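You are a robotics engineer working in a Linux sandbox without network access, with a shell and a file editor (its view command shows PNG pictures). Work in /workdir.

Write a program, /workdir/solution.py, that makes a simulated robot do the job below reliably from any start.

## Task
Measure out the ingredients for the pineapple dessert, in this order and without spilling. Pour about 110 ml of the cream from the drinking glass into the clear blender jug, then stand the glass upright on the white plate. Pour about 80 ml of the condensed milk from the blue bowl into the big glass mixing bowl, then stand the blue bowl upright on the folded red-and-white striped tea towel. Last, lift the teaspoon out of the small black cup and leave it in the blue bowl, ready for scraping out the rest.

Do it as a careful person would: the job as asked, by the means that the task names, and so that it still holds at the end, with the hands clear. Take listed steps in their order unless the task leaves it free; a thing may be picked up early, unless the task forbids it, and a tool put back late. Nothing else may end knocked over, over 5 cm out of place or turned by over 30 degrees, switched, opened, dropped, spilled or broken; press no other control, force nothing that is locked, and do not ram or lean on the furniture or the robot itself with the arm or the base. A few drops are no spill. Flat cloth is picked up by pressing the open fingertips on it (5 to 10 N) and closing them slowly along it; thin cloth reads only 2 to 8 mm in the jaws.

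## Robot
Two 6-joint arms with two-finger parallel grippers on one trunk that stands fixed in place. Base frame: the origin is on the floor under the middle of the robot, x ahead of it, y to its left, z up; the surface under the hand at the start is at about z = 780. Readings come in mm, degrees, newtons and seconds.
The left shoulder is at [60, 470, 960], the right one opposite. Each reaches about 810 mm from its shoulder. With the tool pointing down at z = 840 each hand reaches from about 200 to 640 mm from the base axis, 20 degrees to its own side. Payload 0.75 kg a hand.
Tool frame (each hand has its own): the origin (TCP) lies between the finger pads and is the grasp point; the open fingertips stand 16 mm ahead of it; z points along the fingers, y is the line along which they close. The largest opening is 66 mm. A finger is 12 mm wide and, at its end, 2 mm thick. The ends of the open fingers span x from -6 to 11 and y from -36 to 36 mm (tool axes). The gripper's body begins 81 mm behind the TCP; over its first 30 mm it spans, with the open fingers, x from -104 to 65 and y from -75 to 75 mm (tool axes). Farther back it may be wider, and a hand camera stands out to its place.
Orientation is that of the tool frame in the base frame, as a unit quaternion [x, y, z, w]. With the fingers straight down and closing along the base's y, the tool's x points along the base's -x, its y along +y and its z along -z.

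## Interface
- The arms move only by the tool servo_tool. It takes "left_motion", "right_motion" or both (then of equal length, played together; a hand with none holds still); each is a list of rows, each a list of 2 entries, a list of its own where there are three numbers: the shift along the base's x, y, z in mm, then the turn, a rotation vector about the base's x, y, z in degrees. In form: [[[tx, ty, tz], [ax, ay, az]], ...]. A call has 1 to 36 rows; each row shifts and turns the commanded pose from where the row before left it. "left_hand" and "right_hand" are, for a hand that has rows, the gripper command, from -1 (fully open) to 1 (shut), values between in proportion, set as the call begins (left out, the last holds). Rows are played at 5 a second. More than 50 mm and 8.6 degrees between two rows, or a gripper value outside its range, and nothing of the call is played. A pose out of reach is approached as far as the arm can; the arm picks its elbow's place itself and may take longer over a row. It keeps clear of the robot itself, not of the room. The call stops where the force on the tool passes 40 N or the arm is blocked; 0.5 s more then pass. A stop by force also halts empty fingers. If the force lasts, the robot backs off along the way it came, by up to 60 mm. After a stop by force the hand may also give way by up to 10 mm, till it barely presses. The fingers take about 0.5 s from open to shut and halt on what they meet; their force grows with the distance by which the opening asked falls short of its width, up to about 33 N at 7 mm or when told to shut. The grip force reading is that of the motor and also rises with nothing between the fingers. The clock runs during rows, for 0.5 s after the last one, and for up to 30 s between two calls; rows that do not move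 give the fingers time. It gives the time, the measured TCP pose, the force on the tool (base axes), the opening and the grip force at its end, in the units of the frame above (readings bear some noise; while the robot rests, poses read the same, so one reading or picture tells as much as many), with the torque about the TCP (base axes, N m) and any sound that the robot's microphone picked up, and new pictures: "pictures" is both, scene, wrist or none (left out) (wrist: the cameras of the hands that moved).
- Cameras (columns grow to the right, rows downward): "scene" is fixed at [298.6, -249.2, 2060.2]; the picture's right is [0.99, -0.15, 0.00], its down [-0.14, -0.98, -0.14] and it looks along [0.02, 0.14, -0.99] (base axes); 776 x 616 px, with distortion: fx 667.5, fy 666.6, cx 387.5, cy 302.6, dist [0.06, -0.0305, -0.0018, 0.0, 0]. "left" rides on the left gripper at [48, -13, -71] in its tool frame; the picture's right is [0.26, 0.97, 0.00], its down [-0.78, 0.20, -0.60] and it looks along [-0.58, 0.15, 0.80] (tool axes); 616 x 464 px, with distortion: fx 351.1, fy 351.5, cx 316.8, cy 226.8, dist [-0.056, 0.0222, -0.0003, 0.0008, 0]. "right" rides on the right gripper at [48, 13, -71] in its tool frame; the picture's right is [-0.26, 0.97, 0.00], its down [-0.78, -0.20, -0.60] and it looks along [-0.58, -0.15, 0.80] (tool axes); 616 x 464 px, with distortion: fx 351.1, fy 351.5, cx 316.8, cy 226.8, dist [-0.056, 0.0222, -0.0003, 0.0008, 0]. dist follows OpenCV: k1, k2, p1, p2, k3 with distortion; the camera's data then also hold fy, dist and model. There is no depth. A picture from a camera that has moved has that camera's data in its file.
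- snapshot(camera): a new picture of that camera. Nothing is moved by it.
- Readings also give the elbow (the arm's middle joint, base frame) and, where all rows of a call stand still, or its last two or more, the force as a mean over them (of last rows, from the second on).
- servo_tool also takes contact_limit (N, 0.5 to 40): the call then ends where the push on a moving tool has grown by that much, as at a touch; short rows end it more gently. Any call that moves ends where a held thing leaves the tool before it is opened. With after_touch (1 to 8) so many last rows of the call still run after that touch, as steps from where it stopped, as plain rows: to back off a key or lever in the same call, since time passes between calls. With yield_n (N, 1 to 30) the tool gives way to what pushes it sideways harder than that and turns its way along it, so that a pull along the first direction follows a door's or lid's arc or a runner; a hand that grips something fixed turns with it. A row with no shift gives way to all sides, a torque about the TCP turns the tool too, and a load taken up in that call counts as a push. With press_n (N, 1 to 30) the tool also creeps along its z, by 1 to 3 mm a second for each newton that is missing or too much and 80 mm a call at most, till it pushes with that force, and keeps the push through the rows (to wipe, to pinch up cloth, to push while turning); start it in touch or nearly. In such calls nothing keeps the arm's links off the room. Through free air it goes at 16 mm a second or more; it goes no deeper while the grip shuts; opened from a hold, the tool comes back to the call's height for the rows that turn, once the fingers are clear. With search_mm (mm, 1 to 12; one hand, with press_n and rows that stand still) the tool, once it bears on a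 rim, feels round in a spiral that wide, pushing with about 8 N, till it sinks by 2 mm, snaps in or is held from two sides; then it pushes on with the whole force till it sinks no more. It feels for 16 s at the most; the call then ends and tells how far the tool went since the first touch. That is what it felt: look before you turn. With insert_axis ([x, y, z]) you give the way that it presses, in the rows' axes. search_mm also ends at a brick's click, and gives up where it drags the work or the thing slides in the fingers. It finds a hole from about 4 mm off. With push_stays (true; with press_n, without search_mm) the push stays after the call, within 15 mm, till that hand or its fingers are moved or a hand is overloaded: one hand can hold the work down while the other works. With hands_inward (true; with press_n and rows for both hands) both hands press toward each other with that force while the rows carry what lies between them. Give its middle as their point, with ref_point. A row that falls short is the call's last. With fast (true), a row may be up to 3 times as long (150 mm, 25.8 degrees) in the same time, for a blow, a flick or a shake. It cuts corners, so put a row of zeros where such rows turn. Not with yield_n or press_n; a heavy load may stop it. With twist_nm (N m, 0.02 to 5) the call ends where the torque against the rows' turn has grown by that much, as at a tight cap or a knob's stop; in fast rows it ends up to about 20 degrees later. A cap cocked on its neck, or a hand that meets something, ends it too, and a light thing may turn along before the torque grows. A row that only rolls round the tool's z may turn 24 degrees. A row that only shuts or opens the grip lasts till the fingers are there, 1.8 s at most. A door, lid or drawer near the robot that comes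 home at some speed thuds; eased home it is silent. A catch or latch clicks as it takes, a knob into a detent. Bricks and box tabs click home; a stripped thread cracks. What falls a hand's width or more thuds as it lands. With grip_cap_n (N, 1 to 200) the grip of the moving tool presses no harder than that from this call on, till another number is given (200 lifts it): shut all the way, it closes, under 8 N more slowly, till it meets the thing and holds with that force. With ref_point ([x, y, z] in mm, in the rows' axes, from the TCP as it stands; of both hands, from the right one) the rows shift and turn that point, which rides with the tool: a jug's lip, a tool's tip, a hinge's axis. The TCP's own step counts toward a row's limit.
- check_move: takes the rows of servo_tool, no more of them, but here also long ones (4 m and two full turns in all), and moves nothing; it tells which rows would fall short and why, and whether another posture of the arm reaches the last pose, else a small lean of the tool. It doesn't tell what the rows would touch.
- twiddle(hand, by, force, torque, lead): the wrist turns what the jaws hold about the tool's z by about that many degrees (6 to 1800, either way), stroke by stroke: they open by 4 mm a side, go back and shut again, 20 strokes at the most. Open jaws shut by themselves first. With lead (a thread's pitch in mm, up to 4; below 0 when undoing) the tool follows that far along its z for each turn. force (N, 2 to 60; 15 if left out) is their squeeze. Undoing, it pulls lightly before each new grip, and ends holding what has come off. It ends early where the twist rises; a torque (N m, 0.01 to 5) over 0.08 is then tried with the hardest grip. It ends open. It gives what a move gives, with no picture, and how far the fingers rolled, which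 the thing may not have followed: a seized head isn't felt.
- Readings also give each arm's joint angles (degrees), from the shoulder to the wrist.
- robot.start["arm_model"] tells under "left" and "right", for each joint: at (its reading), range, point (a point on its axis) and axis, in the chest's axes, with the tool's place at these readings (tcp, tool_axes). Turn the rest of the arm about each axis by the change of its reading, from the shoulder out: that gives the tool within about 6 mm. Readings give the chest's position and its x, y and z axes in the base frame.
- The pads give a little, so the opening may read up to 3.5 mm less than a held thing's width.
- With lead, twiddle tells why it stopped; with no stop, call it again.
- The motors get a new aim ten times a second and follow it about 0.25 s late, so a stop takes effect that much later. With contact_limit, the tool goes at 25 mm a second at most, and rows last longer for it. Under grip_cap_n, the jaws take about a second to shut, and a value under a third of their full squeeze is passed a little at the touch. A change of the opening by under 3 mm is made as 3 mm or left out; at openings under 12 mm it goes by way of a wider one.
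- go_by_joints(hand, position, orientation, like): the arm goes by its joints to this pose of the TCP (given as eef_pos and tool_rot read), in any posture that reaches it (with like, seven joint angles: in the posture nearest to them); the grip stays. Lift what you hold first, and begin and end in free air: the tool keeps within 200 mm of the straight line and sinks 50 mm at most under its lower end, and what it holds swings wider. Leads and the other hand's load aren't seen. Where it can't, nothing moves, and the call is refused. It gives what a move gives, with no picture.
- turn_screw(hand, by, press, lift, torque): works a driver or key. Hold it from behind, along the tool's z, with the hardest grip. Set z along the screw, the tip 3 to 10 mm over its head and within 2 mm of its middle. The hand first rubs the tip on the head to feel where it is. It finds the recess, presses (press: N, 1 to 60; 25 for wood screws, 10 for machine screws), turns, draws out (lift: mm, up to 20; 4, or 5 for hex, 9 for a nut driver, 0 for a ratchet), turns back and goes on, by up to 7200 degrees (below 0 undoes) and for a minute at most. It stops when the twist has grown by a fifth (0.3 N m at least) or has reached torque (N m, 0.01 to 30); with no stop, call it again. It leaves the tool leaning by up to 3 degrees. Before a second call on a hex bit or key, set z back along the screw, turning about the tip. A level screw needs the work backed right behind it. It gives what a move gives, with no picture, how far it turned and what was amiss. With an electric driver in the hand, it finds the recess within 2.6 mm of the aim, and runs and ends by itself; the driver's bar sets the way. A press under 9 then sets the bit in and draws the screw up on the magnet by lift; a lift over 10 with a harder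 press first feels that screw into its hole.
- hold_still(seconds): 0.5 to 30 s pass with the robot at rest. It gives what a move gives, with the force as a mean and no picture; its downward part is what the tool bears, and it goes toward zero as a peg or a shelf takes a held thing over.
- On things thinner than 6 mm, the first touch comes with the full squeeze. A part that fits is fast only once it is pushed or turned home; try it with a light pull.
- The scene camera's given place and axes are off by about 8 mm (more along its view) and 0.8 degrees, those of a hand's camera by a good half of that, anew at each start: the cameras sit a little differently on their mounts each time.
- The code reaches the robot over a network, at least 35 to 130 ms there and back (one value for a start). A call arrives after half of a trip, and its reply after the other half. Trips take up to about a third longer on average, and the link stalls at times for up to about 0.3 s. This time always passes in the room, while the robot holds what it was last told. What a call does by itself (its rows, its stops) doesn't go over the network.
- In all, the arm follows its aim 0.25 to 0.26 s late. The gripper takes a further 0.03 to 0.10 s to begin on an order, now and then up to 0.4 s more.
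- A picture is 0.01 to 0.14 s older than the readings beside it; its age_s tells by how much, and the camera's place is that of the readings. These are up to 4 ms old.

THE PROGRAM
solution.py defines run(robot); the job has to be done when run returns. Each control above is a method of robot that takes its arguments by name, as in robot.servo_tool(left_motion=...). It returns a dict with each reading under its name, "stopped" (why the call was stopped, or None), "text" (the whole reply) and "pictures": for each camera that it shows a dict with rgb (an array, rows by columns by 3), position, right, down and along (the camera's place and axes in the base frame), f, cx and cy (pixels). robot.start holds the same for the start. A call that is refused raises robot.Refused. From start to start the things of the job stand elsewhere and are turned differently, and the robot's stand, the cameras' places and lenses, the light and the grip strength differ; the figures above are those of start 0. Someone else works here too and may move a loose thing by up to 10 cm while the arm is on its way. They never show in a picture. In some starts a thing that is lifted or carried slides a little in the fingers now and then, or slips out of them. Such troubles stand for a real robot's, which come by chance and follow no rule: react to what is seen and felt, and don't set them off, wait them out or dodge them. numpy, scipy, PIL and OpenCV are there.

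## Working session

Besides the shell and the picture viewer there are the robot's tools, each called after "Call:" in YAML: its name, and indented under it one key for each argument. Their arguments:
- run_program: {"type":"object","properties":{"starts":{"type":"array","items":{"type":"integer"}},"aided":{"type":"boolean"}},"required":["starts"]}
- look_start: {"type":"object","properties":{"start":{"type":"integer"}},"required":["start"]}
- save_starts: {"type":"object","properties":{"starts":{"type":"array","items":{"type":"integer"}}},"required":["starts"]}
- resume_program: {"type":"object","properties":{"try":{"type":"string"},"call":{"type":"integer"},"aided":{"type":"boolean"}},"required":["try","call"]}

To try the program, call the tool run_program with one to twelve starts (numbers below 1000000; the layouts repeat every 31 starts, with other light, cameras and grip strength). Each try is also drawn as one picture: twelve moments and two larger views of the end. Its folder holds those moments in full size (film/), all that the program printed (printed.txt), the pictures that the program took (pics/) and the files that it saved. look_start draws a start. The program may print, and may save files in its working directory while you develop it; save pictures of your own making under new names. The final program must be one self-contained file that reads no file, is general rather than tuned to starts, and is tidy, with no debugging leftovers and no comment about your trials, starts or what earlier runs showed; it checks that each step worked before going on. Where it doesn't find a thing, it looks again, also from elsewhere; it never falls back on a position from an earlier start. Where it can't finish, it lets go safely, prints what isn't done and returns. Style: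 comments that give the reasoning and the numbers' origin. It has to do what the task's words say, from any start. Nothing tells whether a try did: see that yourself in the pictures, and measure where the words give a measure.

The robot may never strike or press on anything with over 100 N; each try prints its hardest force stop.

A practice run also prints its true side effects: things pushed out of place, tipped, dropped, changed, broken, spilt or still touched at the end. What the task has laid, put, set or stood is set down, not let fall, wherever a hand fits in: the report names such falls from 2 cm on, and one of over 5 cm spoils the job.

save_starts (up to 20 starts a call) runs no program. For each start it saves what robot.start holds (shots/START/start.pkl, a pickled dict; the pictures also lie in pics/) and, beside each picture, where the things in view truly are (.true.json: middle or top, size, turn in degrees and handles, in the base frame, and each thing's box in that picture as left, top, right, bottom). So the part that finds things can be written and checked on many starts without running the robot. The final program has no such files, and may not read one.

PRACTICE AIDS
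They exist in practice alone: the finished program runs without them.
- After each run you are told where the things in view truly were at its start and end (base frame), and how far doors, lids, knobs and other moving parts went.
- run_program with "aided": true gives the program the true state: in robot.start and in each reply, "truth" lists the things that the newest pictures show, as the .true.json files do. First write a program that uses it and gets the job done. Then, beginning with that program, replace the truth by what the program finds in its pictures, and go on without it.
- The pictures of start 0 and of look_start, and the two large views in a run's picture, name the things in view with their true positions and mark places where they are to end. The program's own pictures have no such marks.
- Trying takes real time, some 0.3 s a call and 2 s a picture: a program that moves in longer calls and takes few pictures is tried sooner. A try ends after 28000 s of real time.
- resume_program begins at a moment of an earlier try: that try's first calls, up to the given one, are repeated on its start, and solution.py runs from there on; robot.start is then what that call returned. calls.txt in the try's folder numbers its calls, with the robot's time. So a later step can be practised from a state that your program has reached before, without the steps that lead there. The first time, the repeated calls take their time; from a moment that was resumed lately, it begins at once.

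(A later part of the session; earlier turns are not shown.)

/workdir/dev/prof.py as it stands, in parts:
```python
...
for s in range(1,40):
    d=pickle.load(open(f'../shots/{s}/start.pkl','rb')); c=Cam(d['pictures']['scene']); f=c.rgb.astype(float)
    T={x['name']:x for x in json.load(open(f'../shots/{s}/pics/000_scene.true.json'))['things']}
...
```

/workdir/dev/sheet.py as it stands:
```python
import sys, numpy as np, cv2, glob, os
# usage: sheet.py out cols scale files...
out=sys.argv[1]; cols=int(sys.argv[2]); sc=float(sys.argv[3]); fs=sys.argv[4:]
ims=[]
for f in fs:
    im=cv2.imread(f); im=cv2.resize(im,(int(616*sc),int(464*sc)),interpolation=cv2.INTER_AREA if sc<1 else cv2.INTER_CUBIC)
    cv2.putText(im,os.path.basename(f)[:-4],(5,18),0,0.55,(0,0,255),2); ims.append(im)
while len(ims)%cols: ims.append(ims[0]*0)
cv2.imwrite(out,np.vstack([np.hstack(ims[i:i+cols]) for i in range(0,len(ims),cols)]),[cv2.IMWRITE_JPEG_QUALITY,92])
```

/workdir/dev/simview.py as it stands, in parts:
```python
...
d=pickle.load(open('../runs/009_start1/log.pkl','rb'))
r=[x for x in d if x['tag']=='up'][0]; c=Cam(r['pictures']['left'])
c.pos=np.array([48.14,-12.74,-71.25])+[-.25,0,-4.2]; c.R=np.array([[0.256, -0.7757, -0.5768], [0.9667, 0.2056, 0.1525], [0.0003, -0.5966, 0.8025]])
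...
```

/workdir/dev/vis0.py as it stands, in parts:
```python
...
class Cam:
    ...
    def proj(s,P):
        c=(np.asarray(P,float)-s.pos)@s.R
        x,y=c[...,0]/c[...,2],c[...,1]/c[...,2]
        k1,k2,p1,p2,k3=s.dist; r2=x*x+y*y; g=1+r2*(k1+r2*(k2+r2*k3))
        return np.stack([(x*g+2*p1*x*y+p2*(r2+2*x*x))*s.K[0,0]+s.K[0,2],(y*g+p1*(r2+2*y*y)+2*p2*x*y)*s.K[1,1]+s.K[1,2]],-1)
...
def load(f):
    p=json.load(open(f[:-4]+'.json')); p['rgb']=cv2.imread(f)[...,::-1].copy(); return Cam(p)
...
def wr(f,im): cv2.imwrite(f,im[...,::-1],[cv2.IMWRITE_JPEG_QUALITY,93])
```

View /workdir/dev/s.jpg

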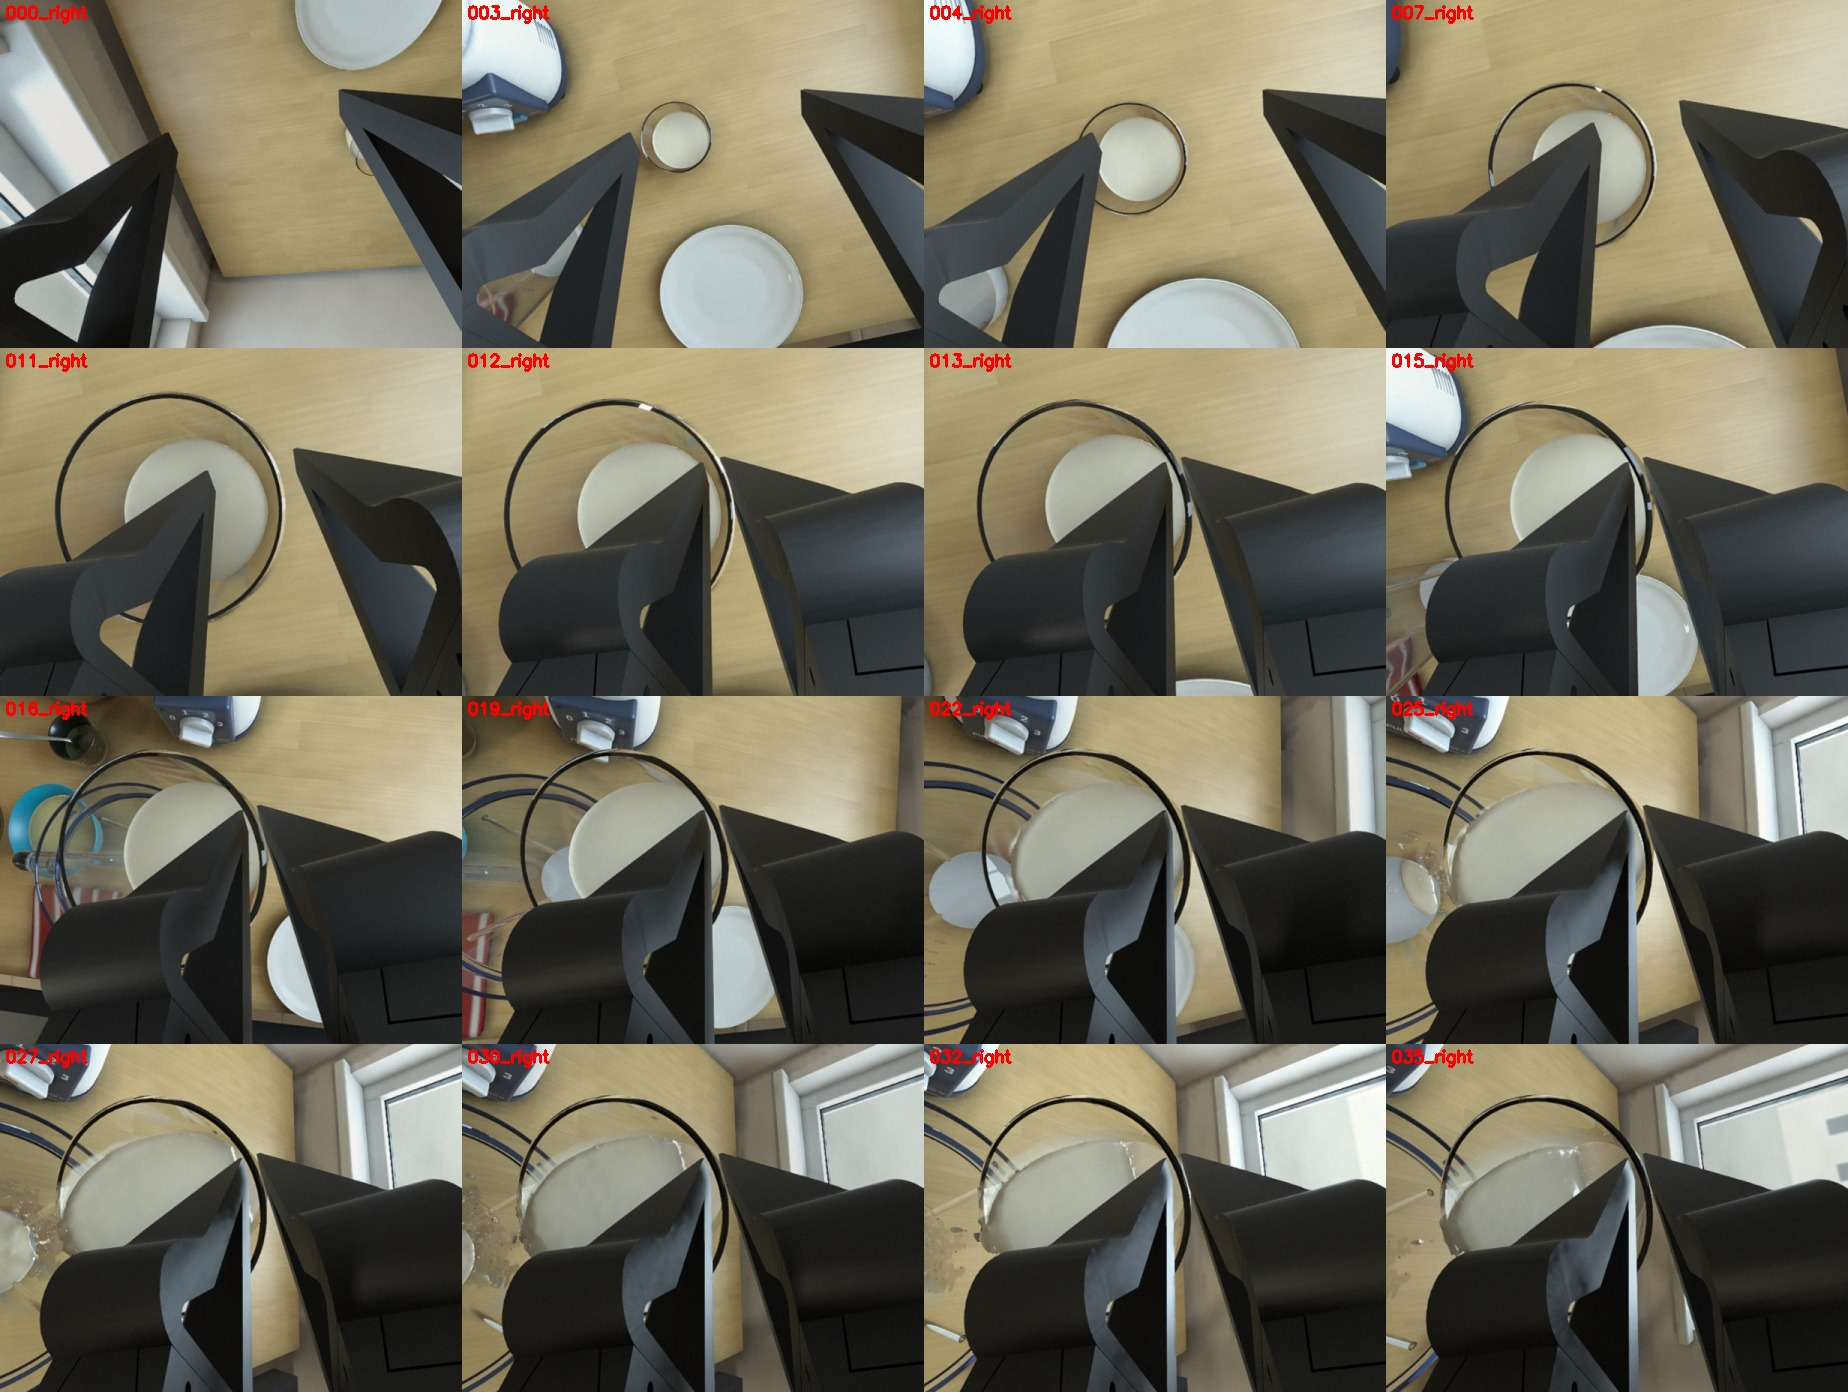

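View /workdir/dev/s2.jpg

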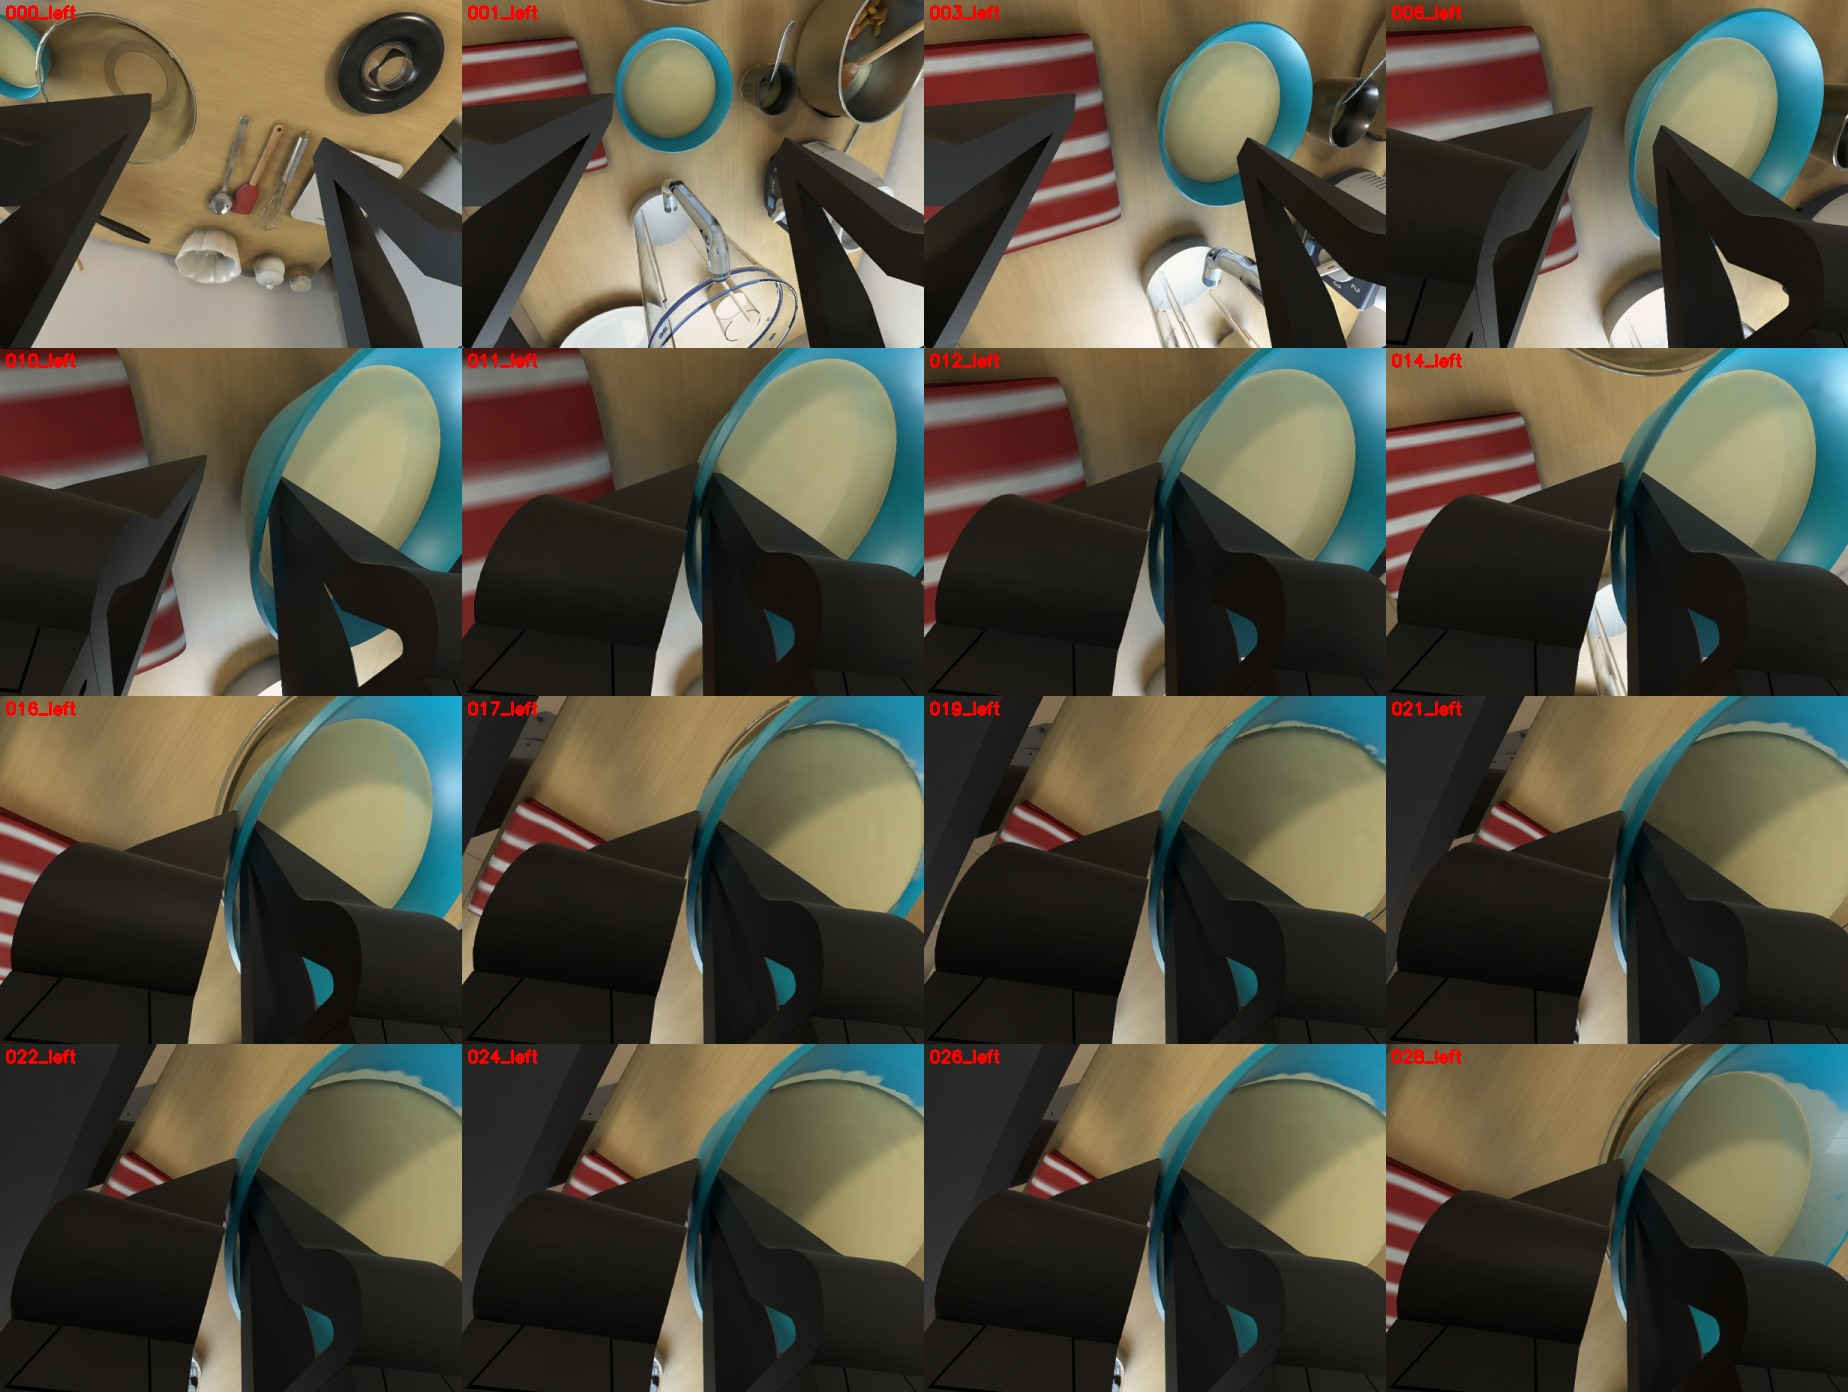

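```bash
cd /workdir; cat dev/feas2.py | head -70; python3 - <<'E'
import json
t=json.load(open('shots/1/pics/000_scene.true.json'))
for x in t['things']: print({k:v for k,v in x.items() if k!='box'})
E
sed -n 1,200p runs/009_start1/printed.txt | grep -A1 -E "shut|lift| up |over" | cut -c1-250
```

```text
exec(open('base1.py').read())
for sy in (1,-1):
  for slant in (-20,0,30):
    gp,gR=grip(64,6,sy,slant,20)
    print('sy',sy,'slant',slant,'cam in vessel',gp+gR@[48,-13,-71])
    for az in (-30,-15,0,15):
        RV=rot(Z,az); print('   pick',az,ik('left',np.array([460,110,841])+RV@gp,RV@gR))
    for yaw in range(-180,180,30):
        qs=[]
        for th in (0,20,45):
            RV=rot(Z,yaw)@rot(Y,th); u=rot(Z,yaw)@X
            lip=np.array([460,310,881+np.interp(th,[0,45],[90,50])])
            c=lip-RV@[64,0,0]
            qs.append(ik('left',c+RV@gp,RV@gR))
        if abs(yaw)<100: print('   pour',yaw,*qs)
{'name': 'drinking glass', 'centre': [527.0, -309.0, 826.0], 'size': [79.0, 79.0, 92.0], 'yaw': 6.0, 'tilt': 0, 'foot_top_z': [780.0, 872.0]}
{'name': 'blender jug', 'centre': [430.0, -60.0, 891.0], 'size': [207.0, 150.0, 221.0], 'yaw': -90.0, 'tilt': 0, 'foot_top_z': [780.0, 1001.0], 'handles': [[430.0, 31.0, 935.0]]}
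{'name': 'side plate', 'centre': [304.0, -320.0, 790.0], 'size': [200.0, 197.0, 20.0], 'yaw': -179.0, 'tilt': 0, 'foot_top_z': [780.0, 800.0]}
{'name': 'blue bowl', 'centre': [460.0, 110.0, 811.0], 'size': [134.0, 132.0, 61.0], 'yaw': -90.0, 'tilt': 0, 'foot_top_z': [780.0, 841.0]}
{'name': 'glass mixing bowl', 'centre': [460.0, 310.0, 830.0], 'size': [230.0, 230.0, 101.0], 'yaw': -90.0, 'tilt': 0, 'foot_top_z': [780.0, 881.0]}
{'name': 'folded tea towel', 'centre': [290.0, 100.0, 788.0], 'size': [158.0, 164.0, 17.0], 'yaw': -90.0, 'tilt': 0, 'foot_top_z': [779.0, 797.0]}
{'name': 'teaspoon', 'centre': [592.0, 124.0, 834.0], 'size': [140.0, 29.0, 14.0], 'yaw': -75.0, 'tilt': 45, 'foot_top_z': [778.0, 889.0], 'handles': [[588.0, 137.0, 847.0]]}
{'name': 'filler cap', 'centre': [320.0, 700.0, 801.0], 'size': [74.0, 74.0, 41.0], 'yaw': -90.0, 'tilt': 0, 'foot_top_z': [781.0, 822.0]}
{'name': 'blender lid', 'centre': [320.0, 700.0, 792.0], 'size': [158.0, 154.0, 24.0], 'yaw': -90.0, 'tilt': 0, 'foot_top_z': [780.0, 803.0]}
8 shut left t 17.1 cmd [407.7 127.4 831.5] err [-1.7  4.2 -4.2] [ 0.2  0.7 -0.1] F [-4.7, 10.3, 1.8] w 3.2 22.9 
[([451.0, 111.0, 813.0], 4, -92.0)] [406.  131.6 827.3]
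9 lift left t 19.8 cmd [407.7 132.4 876.5] err [ -7.2   5.6 -27.7] [ 2.6  2.7 -0.2] F [-0.4, 0.2, -13.9] w 3.5 22.6 
[([445.0, 116.0, 830.0], 2, -94.0)] [400.5 138.  848.8]
10 up left t 25.2 cmd [ 397.7  157.4 1006.5] err [ -2.6  -1.1 -24. ] [ 2.3  2.7 -0.5] F [2.1, -4.6, -10.5] w 3.5 23.5 
[([441.0, 132.0, 965.0], 2, -95.0)] [395.1 156.3 982.5]
--
11 over left t 29.7 cmd [344.2 267.9 982.8] err [ -0.6  -2.8 -13.8] [ 0.9  1.8 -0.9] F [10.4, -12.7, -5.5] w 3.5 23.2 
[([385.0, 282.0, 947.0], 3, -53.0)] [343.6 265.1 969. ]
```

```bash
cd /workdir/dev; cat > pv.py <<'E'
from vis0 import *
import sys
ims=[]
for s in map(int,sys.argv[1:]):
    d=pickle.load(open(f'../shots/{s}/start.pkl','rb')); c=Cam(d['pictures']['scene'])
    xs,ys=np.meshgrid(np.arange(150,860,2.),np.arange(560,-620,-2.))
    uv=c.proj(np.stack([xs,ys,xs*0+830],-1)).astype(np.float32)
    im=cv2.remap(c.rgb,uv[...,0],uv[...,1],cv2.INTER_LINEAR); cv2.putText(im,str(s),(5,25),0,.7,(255,0,0),2); ims.append(im)
n=5
wr('s.jpg',np.vstack([np.hstack(ims[i:i+n]) for i in range(0,len(ims),n)]))
E
python3 pv.py 2 3 5 7 11 13 17 21 26 33
```

```text
(no output)
```

View /workdir/dev/s.jpg

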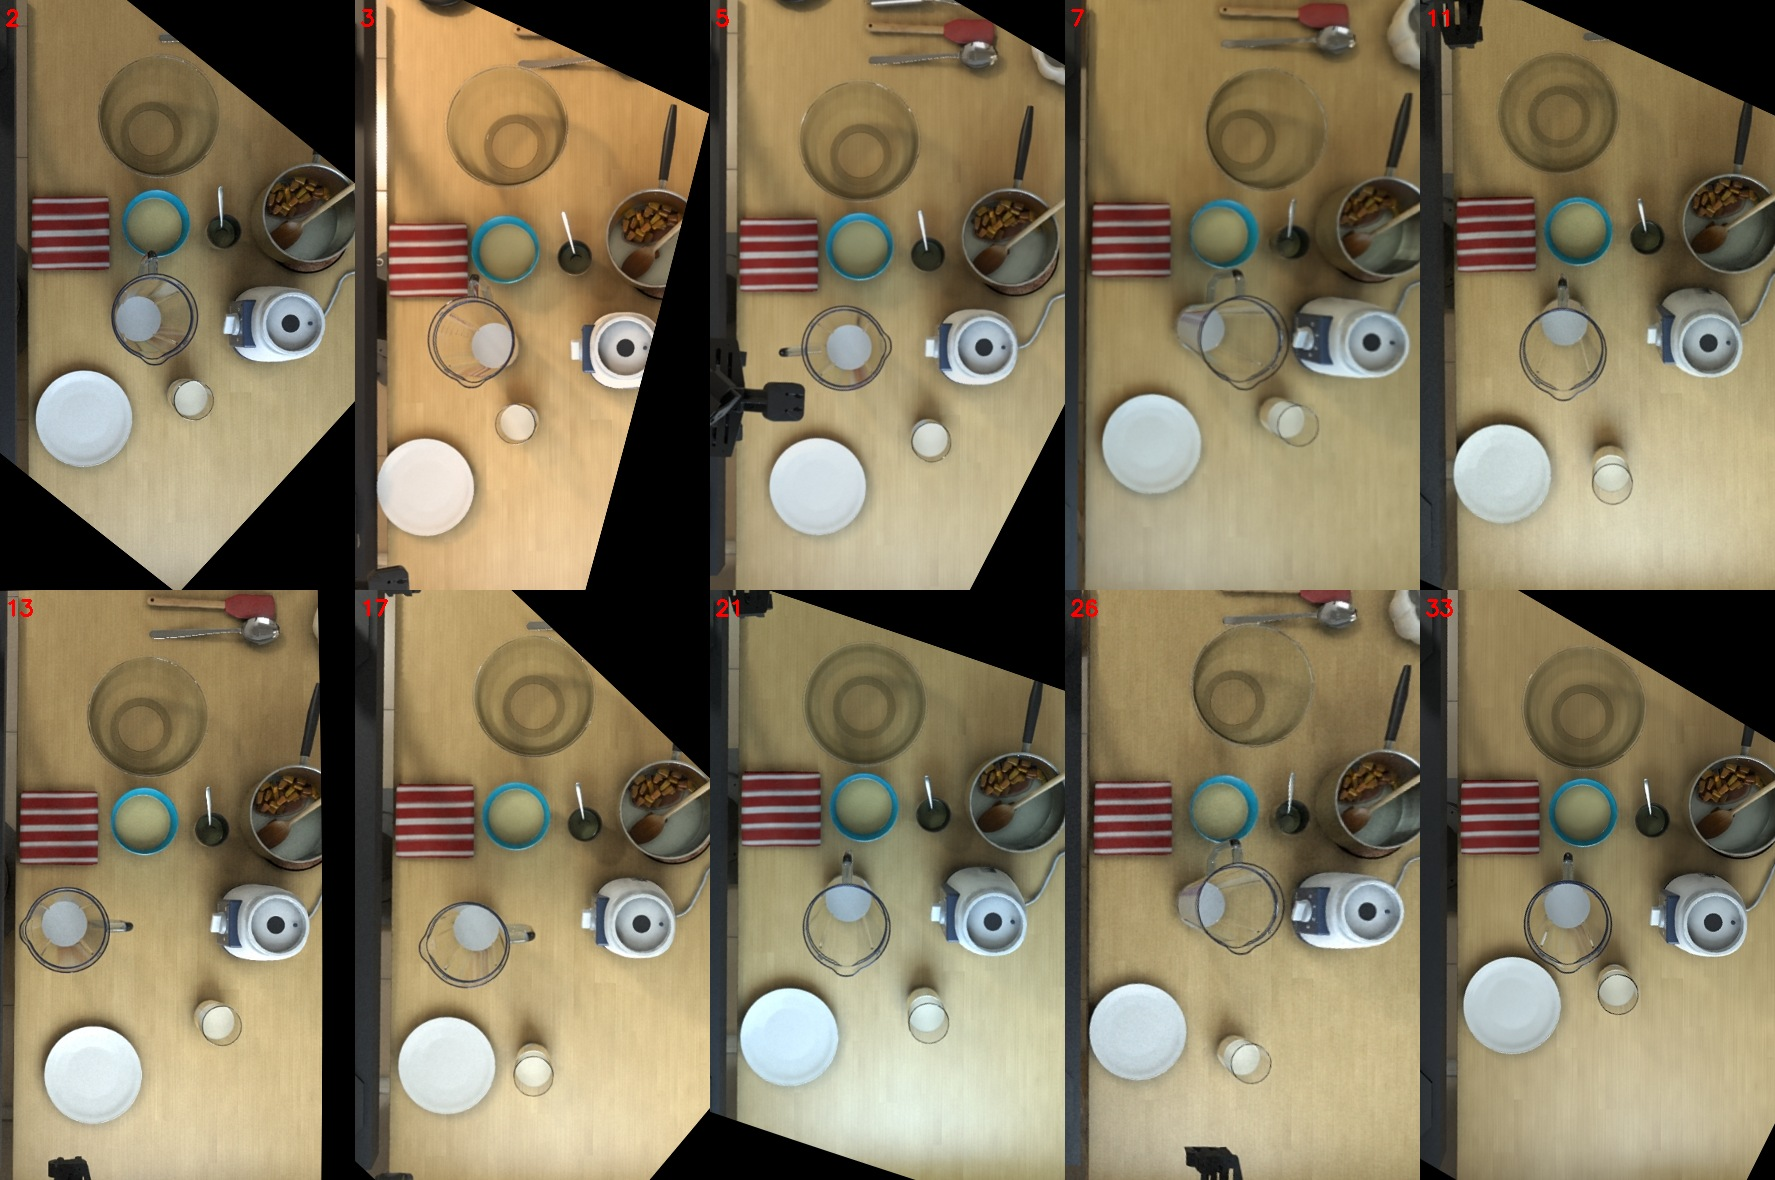

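```bash
cd /workdir/dev; cat > sc1.py <<'E'
from vis0 import *
import time
from scipy import ndimage as ndi
TABLE=780
def channels(cam):
    g=np.log(cam.rgb.astype(np.float32)+8)
    return np.dstack([np.log(cam.rgb.astype(np.float32).mean(2)+8),g[...,2]-g[...,0],g[...,0]-g[...,1]])
class Plan:
    def __init__(s,cam,lo,hi,step,pad=130):
        s.cam=cam; s.step=step; s.pad=int(pad/step); s.cache={}
        s.xs=np.arange(lo[0]-s.pad*step,hi[0]+s.pad*step,step); s.ys=np.arange(lo[1]-s.pad*step,hi[1]+s.pad*step,step)
        s.ch=channels(cam)
    def at(s,z):
        if z not in s.cache:
            x,y=np.meshgrid(s.xs,s.ys,indexing='ij')
            uv=s.cam.proj(np.stack([x,y,x*0+z],-1)).astype(np.float32)
            im=cv2.remap(s.ch,uv[...,0],uv[...,1],cv2.INTER_LINEAR,borderValue=(np.nan,)*3)
            s.cache[z]=[np.ascontiguousarray(im[...,k]) for k in range(3)]
        return s.cache[z]
    def shifted(s,z,k,d):
        im=s.at(z)[k]; p=s.pad; h,w=im.shape
        M=np.array([[1,0,p+d[1]/s.step],[0,1,p+d[0]/s.step]])
        return cv2.warpAffine(im,M,(w-2*p,h-2*p),flags=cv2.INTER_LINEAR|cv2.WARP_INVERSE_MAP)
    def score(s,terms,n=36):
        tot=0
        for z,k,pairs,scale in terms:
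            for a in np.arange(n)*2*np.pi/n:
                u=np.array([np.cos(a),np.sin(a)])
                v={r:s.shifted(z,k,r*u) for r in set(sum(pairs,()))}
                d=np.min([v[hi]-v[lo] for hi,lo in pairs],0)
                tot=tot+np.nan_to_num(np.clip(d/scale,-1,1))
        return tot/n/len(terms)
    def best(s,terms):
        S=s.score(terms); i,j=np.unravel_index(np.argmax(S),S.shape)
        W=np.maximum(S[max(i-3,0):i+4,max(j-3,0):j+4]-S[i,j]*.85,0); c=np.array(ndi.center_of_mass(W))+[max(i-3,0),max(j-3,0)]
        m=int(25/s.step); S2=S.copy(); S2[max(i-m,0):i+m,max(j-m,0):j+m]=-1
        k=np.unravel_index(np.argmax(S2),S.shape)
        return np.array([s.xs[s.pad],s.ys[s.pad]])+c*s.step,S[i,j],S2.max(),(s.xs[s.pad+k[0]],s.ys[s.pad+k[1]])
L,B,RD=0,1,2
LOOKS={
 'drinking glass':[(872,L,((43,38.3),(33.5,38.3)),.06),(830,B,((27,42),),.12),(830,L,((27,42),),.15)],
 'blender jug':[(1001,L,((80,73.5),),.25),(1001,B,((73.5,80),),.15),(792,B,((39,53),),.25)],
 'side plate':[(800,B,((94,105),),.3),(800,L,((94,105),),.2),(800,B,((25,110),),.3)],
 'blue bowl':[(841,B,((62,72),),.8),(841,B,((62,35),),.8)],
 'glass mixing bowl':[(881,L,((120,112),),.08),(783,L,((38,50),),.06),(783,L,((68,56),),.04)],
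 'cup':[(836,L,((41,29),),.6),(836,L,((41,15),),.6),(836,RD,((41,25),),.15)],
}
if __name__=='__main__':
  out={k:[] for k in LOOKS}
  for s in range(40):
    d=pickle.load(open(f'../shots/{s}/start.pkl','rb')); c=Cam(d['pictures']['scene'])
    T={x['name']:x for x in json.load(open(f'../shots/{s}/pics/000_scene.true.json'))['things']}
    P=Plan(c,(200,-600),(720,470),2.); t0=time.time()
    for k,terms in LOOKS.items():
        if k=='cup': t=np.array(T['teaspoon']['centre'][:2])-[-6,29]
        elif k not in T: continue
        else: t=np.array(T[k]['centre'][:2])
        if k=='blender jug': a=np.radians(T[k]['yaw']); t=t+20*np.array([np.cos(a),np.sin(a)])
        p,a,b,q=P.best(terms); out[k].append([s,*(p-t),a,b,*q])
  print(time.time()-t0)
  for k,v in out.items():
    v=np.array(v); print(k,len(v),'mean',v[:,1:3].mean(0),'sd',v[:,1:3].std(0),'best',np.percentile(v[:,3],[0,10,50]),'second',np.percentile(v[:,4],[50,90,100]))
    for r in v:
        if np.hypot(r[1],r[2])>30 or r[3]-r[4]<.2: print('    ',r)
  pickle.dump(out,open('sc1.pkl','wb'))
E
python3 sc1.py
```

```text
0.5522699356079102
drinking glass 40 mean [0.67 0.68] sd [15.66 12.  ] best [0.81 0.86 0.91] second [0.36 0.41 0.49]
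     [   4.    -30.35   -7.04    0.81    0.34  356.   -102.  ]
     [ 13.   -28.83  -9.6    0.86   0.34 272.   -90.  ]
     [  27.     45.89   -4.35    0.89    0.34  436.   -100.  ]
     [  34.     -5.37   34.07    0.88    0.4   424.   -106.  ]
     [ 38.   -19.82 -27.     0.86   0.33 668.   100.  ]
blender jug 40 mean [0.74 0.17] sd [13.77 10.32] best [0.57 0.73 0.79] second [0.3  0.37 0.4 ]
     [  27.     43.69   -6.59    0.75    0.26  712.   -124.  ]
     [ 38.   -21.11 -24.77   0.74   0.39 644.   -86.  ]
side plate 40 mean [10.12  7.66] sd [57.64 52.66] best [0.67 0.88 0.98] second [0.58 0.68 0.68]
     [   6.    357.17  325.39    0.67    0.65  308.   -430.  ]
     [  20.     23.77  -20.04    0.99    0.57  708.   -128.  ]
     [ 27.    50.13  -4.72   1.     0.42 424.   -94.  ]
     [  34.     -2.87   38.66    0.92    0.6   680.   -130.  ]
     [  38.    -22.2   -33.91    1.      0.68  672.   -138.  ]
blue bowl 40 mean [ 0.2  -1.19] sd [15.21 11.48] best [0.85 0.95 1.  ] second [0.28 0.32 0.36]
     [  4.   -33.21 -17.66   1.     0.3  718.   148.  ]
     [ 27.    49.28 -11.     1.     0.29 400.    60.  ]
     [ 38.   -22.98 -27.08   1.     0.3  324.    50.  ]
glass mixing bowl 40 mean [ 1.23 -0.4 ] sd [15.95 12.27] best [0.73 0.82 0.93] second [0.57 0.62 0.72]
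     [   4.    -35.53  -20.98    0.81    0.6   576.   -286.  ]
     [ 16.     1.58  -5.73   0.8    0.62 536.   106.  ]
     [  23.     24.97   18.15    0.82    0.59  540.   -258.  ]
     [ 26.     4.08  10.95   0.73   0.54 436.   -70.  ]
     [  27.     51.84  -12.18    0.89    0.55  434.   -108.  ]
     [  36.      4.37   30.71    0.92    0.55  614.   -308.  ]
     [  38.    -24.18  -28.15    1.      0.52  410.   -112.  ]
cup 40 mean [ 0.94 -0.6 ] sd [16.07 11.18] best [0.79 0.82 0.88] second [0.45 0.57 0.64]
     [   4.    -36.04  -14.19    0.86    0.57  344.   -530.  ]
     [  23.     26.92   17.09    0.85    0.51  432.   -500.  ]
     [  24.     29.76   -6.69    0.87    0.43  668.   -130.  ]
     [ 27.    47.76  -8.47   0.82   0.37 222.   314.  ]
     [ 38.   -22.78 -26.28   0.87   0.35 592.   -94.  ]
```

```bash
cd /workdir/dev; cat > sc2.py <<'E'
from sc1 import *
out=pickle.load(open('sc1.pkl','rb'))
g=np.array(out['drinking glass'])[:,1:3]; b=np.array(out['blue bowl'])[:,1:3]
for k,v in out.items():
    v=np.array(v)[:,1:3]; e=v-(g if k in('blender jug','side plate') else b); e=e[np.hypot(*e.T)<100]; print(k,e.mean(0),e.std(0),np.abs(e).max(0))
ims=[];ims2=[]
for s in list(range(0,40,2))[:18]:
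    d=pickle.load(open(f'../shots/{s}/start.pkl','rb')); c=Cam(d['pictures']['scene'])
    T={x['name']:x for x in json.load(open(f'../shots/{s}/pics/000_scene.true.json'))['things']}
    a=np.radians(T['blender jug']['yaw']); t=np.array(T['blender jug']['centre'][:2])+20*np.array([np.cos(a),np.sin(a)])+out['blender jug'][s][1:3]
    xs,ys=np.meshgrid(np.arange(-150,150,1.),np.arange(150,-150,-1.))
    uv=c.proj(np.stack([xs+t[0],ys+t[1],xs*0+990],-1)).astype(np.float32)
    im=cv2.remap(c.rgb,uv[...,0],uv[...,1],cv2.INTER_CUBIC); cv2.putText(im,str(s),(5,25),0,.7,(255,0,0),2); cv2.circle(im,(150,150),115,(0,255,0),1); ims.append(im)
n=6
wr('s.jpg',np.vstack([np.hstack(ims[i:i+n]) for i in range(0,len(ims),n)]))
E
python3 sc2.py; python3 sheet.py s2.jpg 3 1 ../runs/004_start1/pics/00[2458]_right.png ../runs/004_start1/pics/01[12]_left.png
```

```text
drinking glass [0.48 1.87] [3.47 3.9 ] [ 8.8  10.62]
blender jug [ 0.07 -0.51] [2.96 2.88] [6.91 6.38]
side plate [ 0.17 -1.  ] [1.87 2.42] [4.29 6.91]
blue bowl [0. 0.] [0. 0.] [0. 0.]
glass mixing bowl [1.04 0.79] [2.21 2.65] [6.15 7.14]
cup [0.75 0.59] [2.42 2.47] [6.4  6.51]
```

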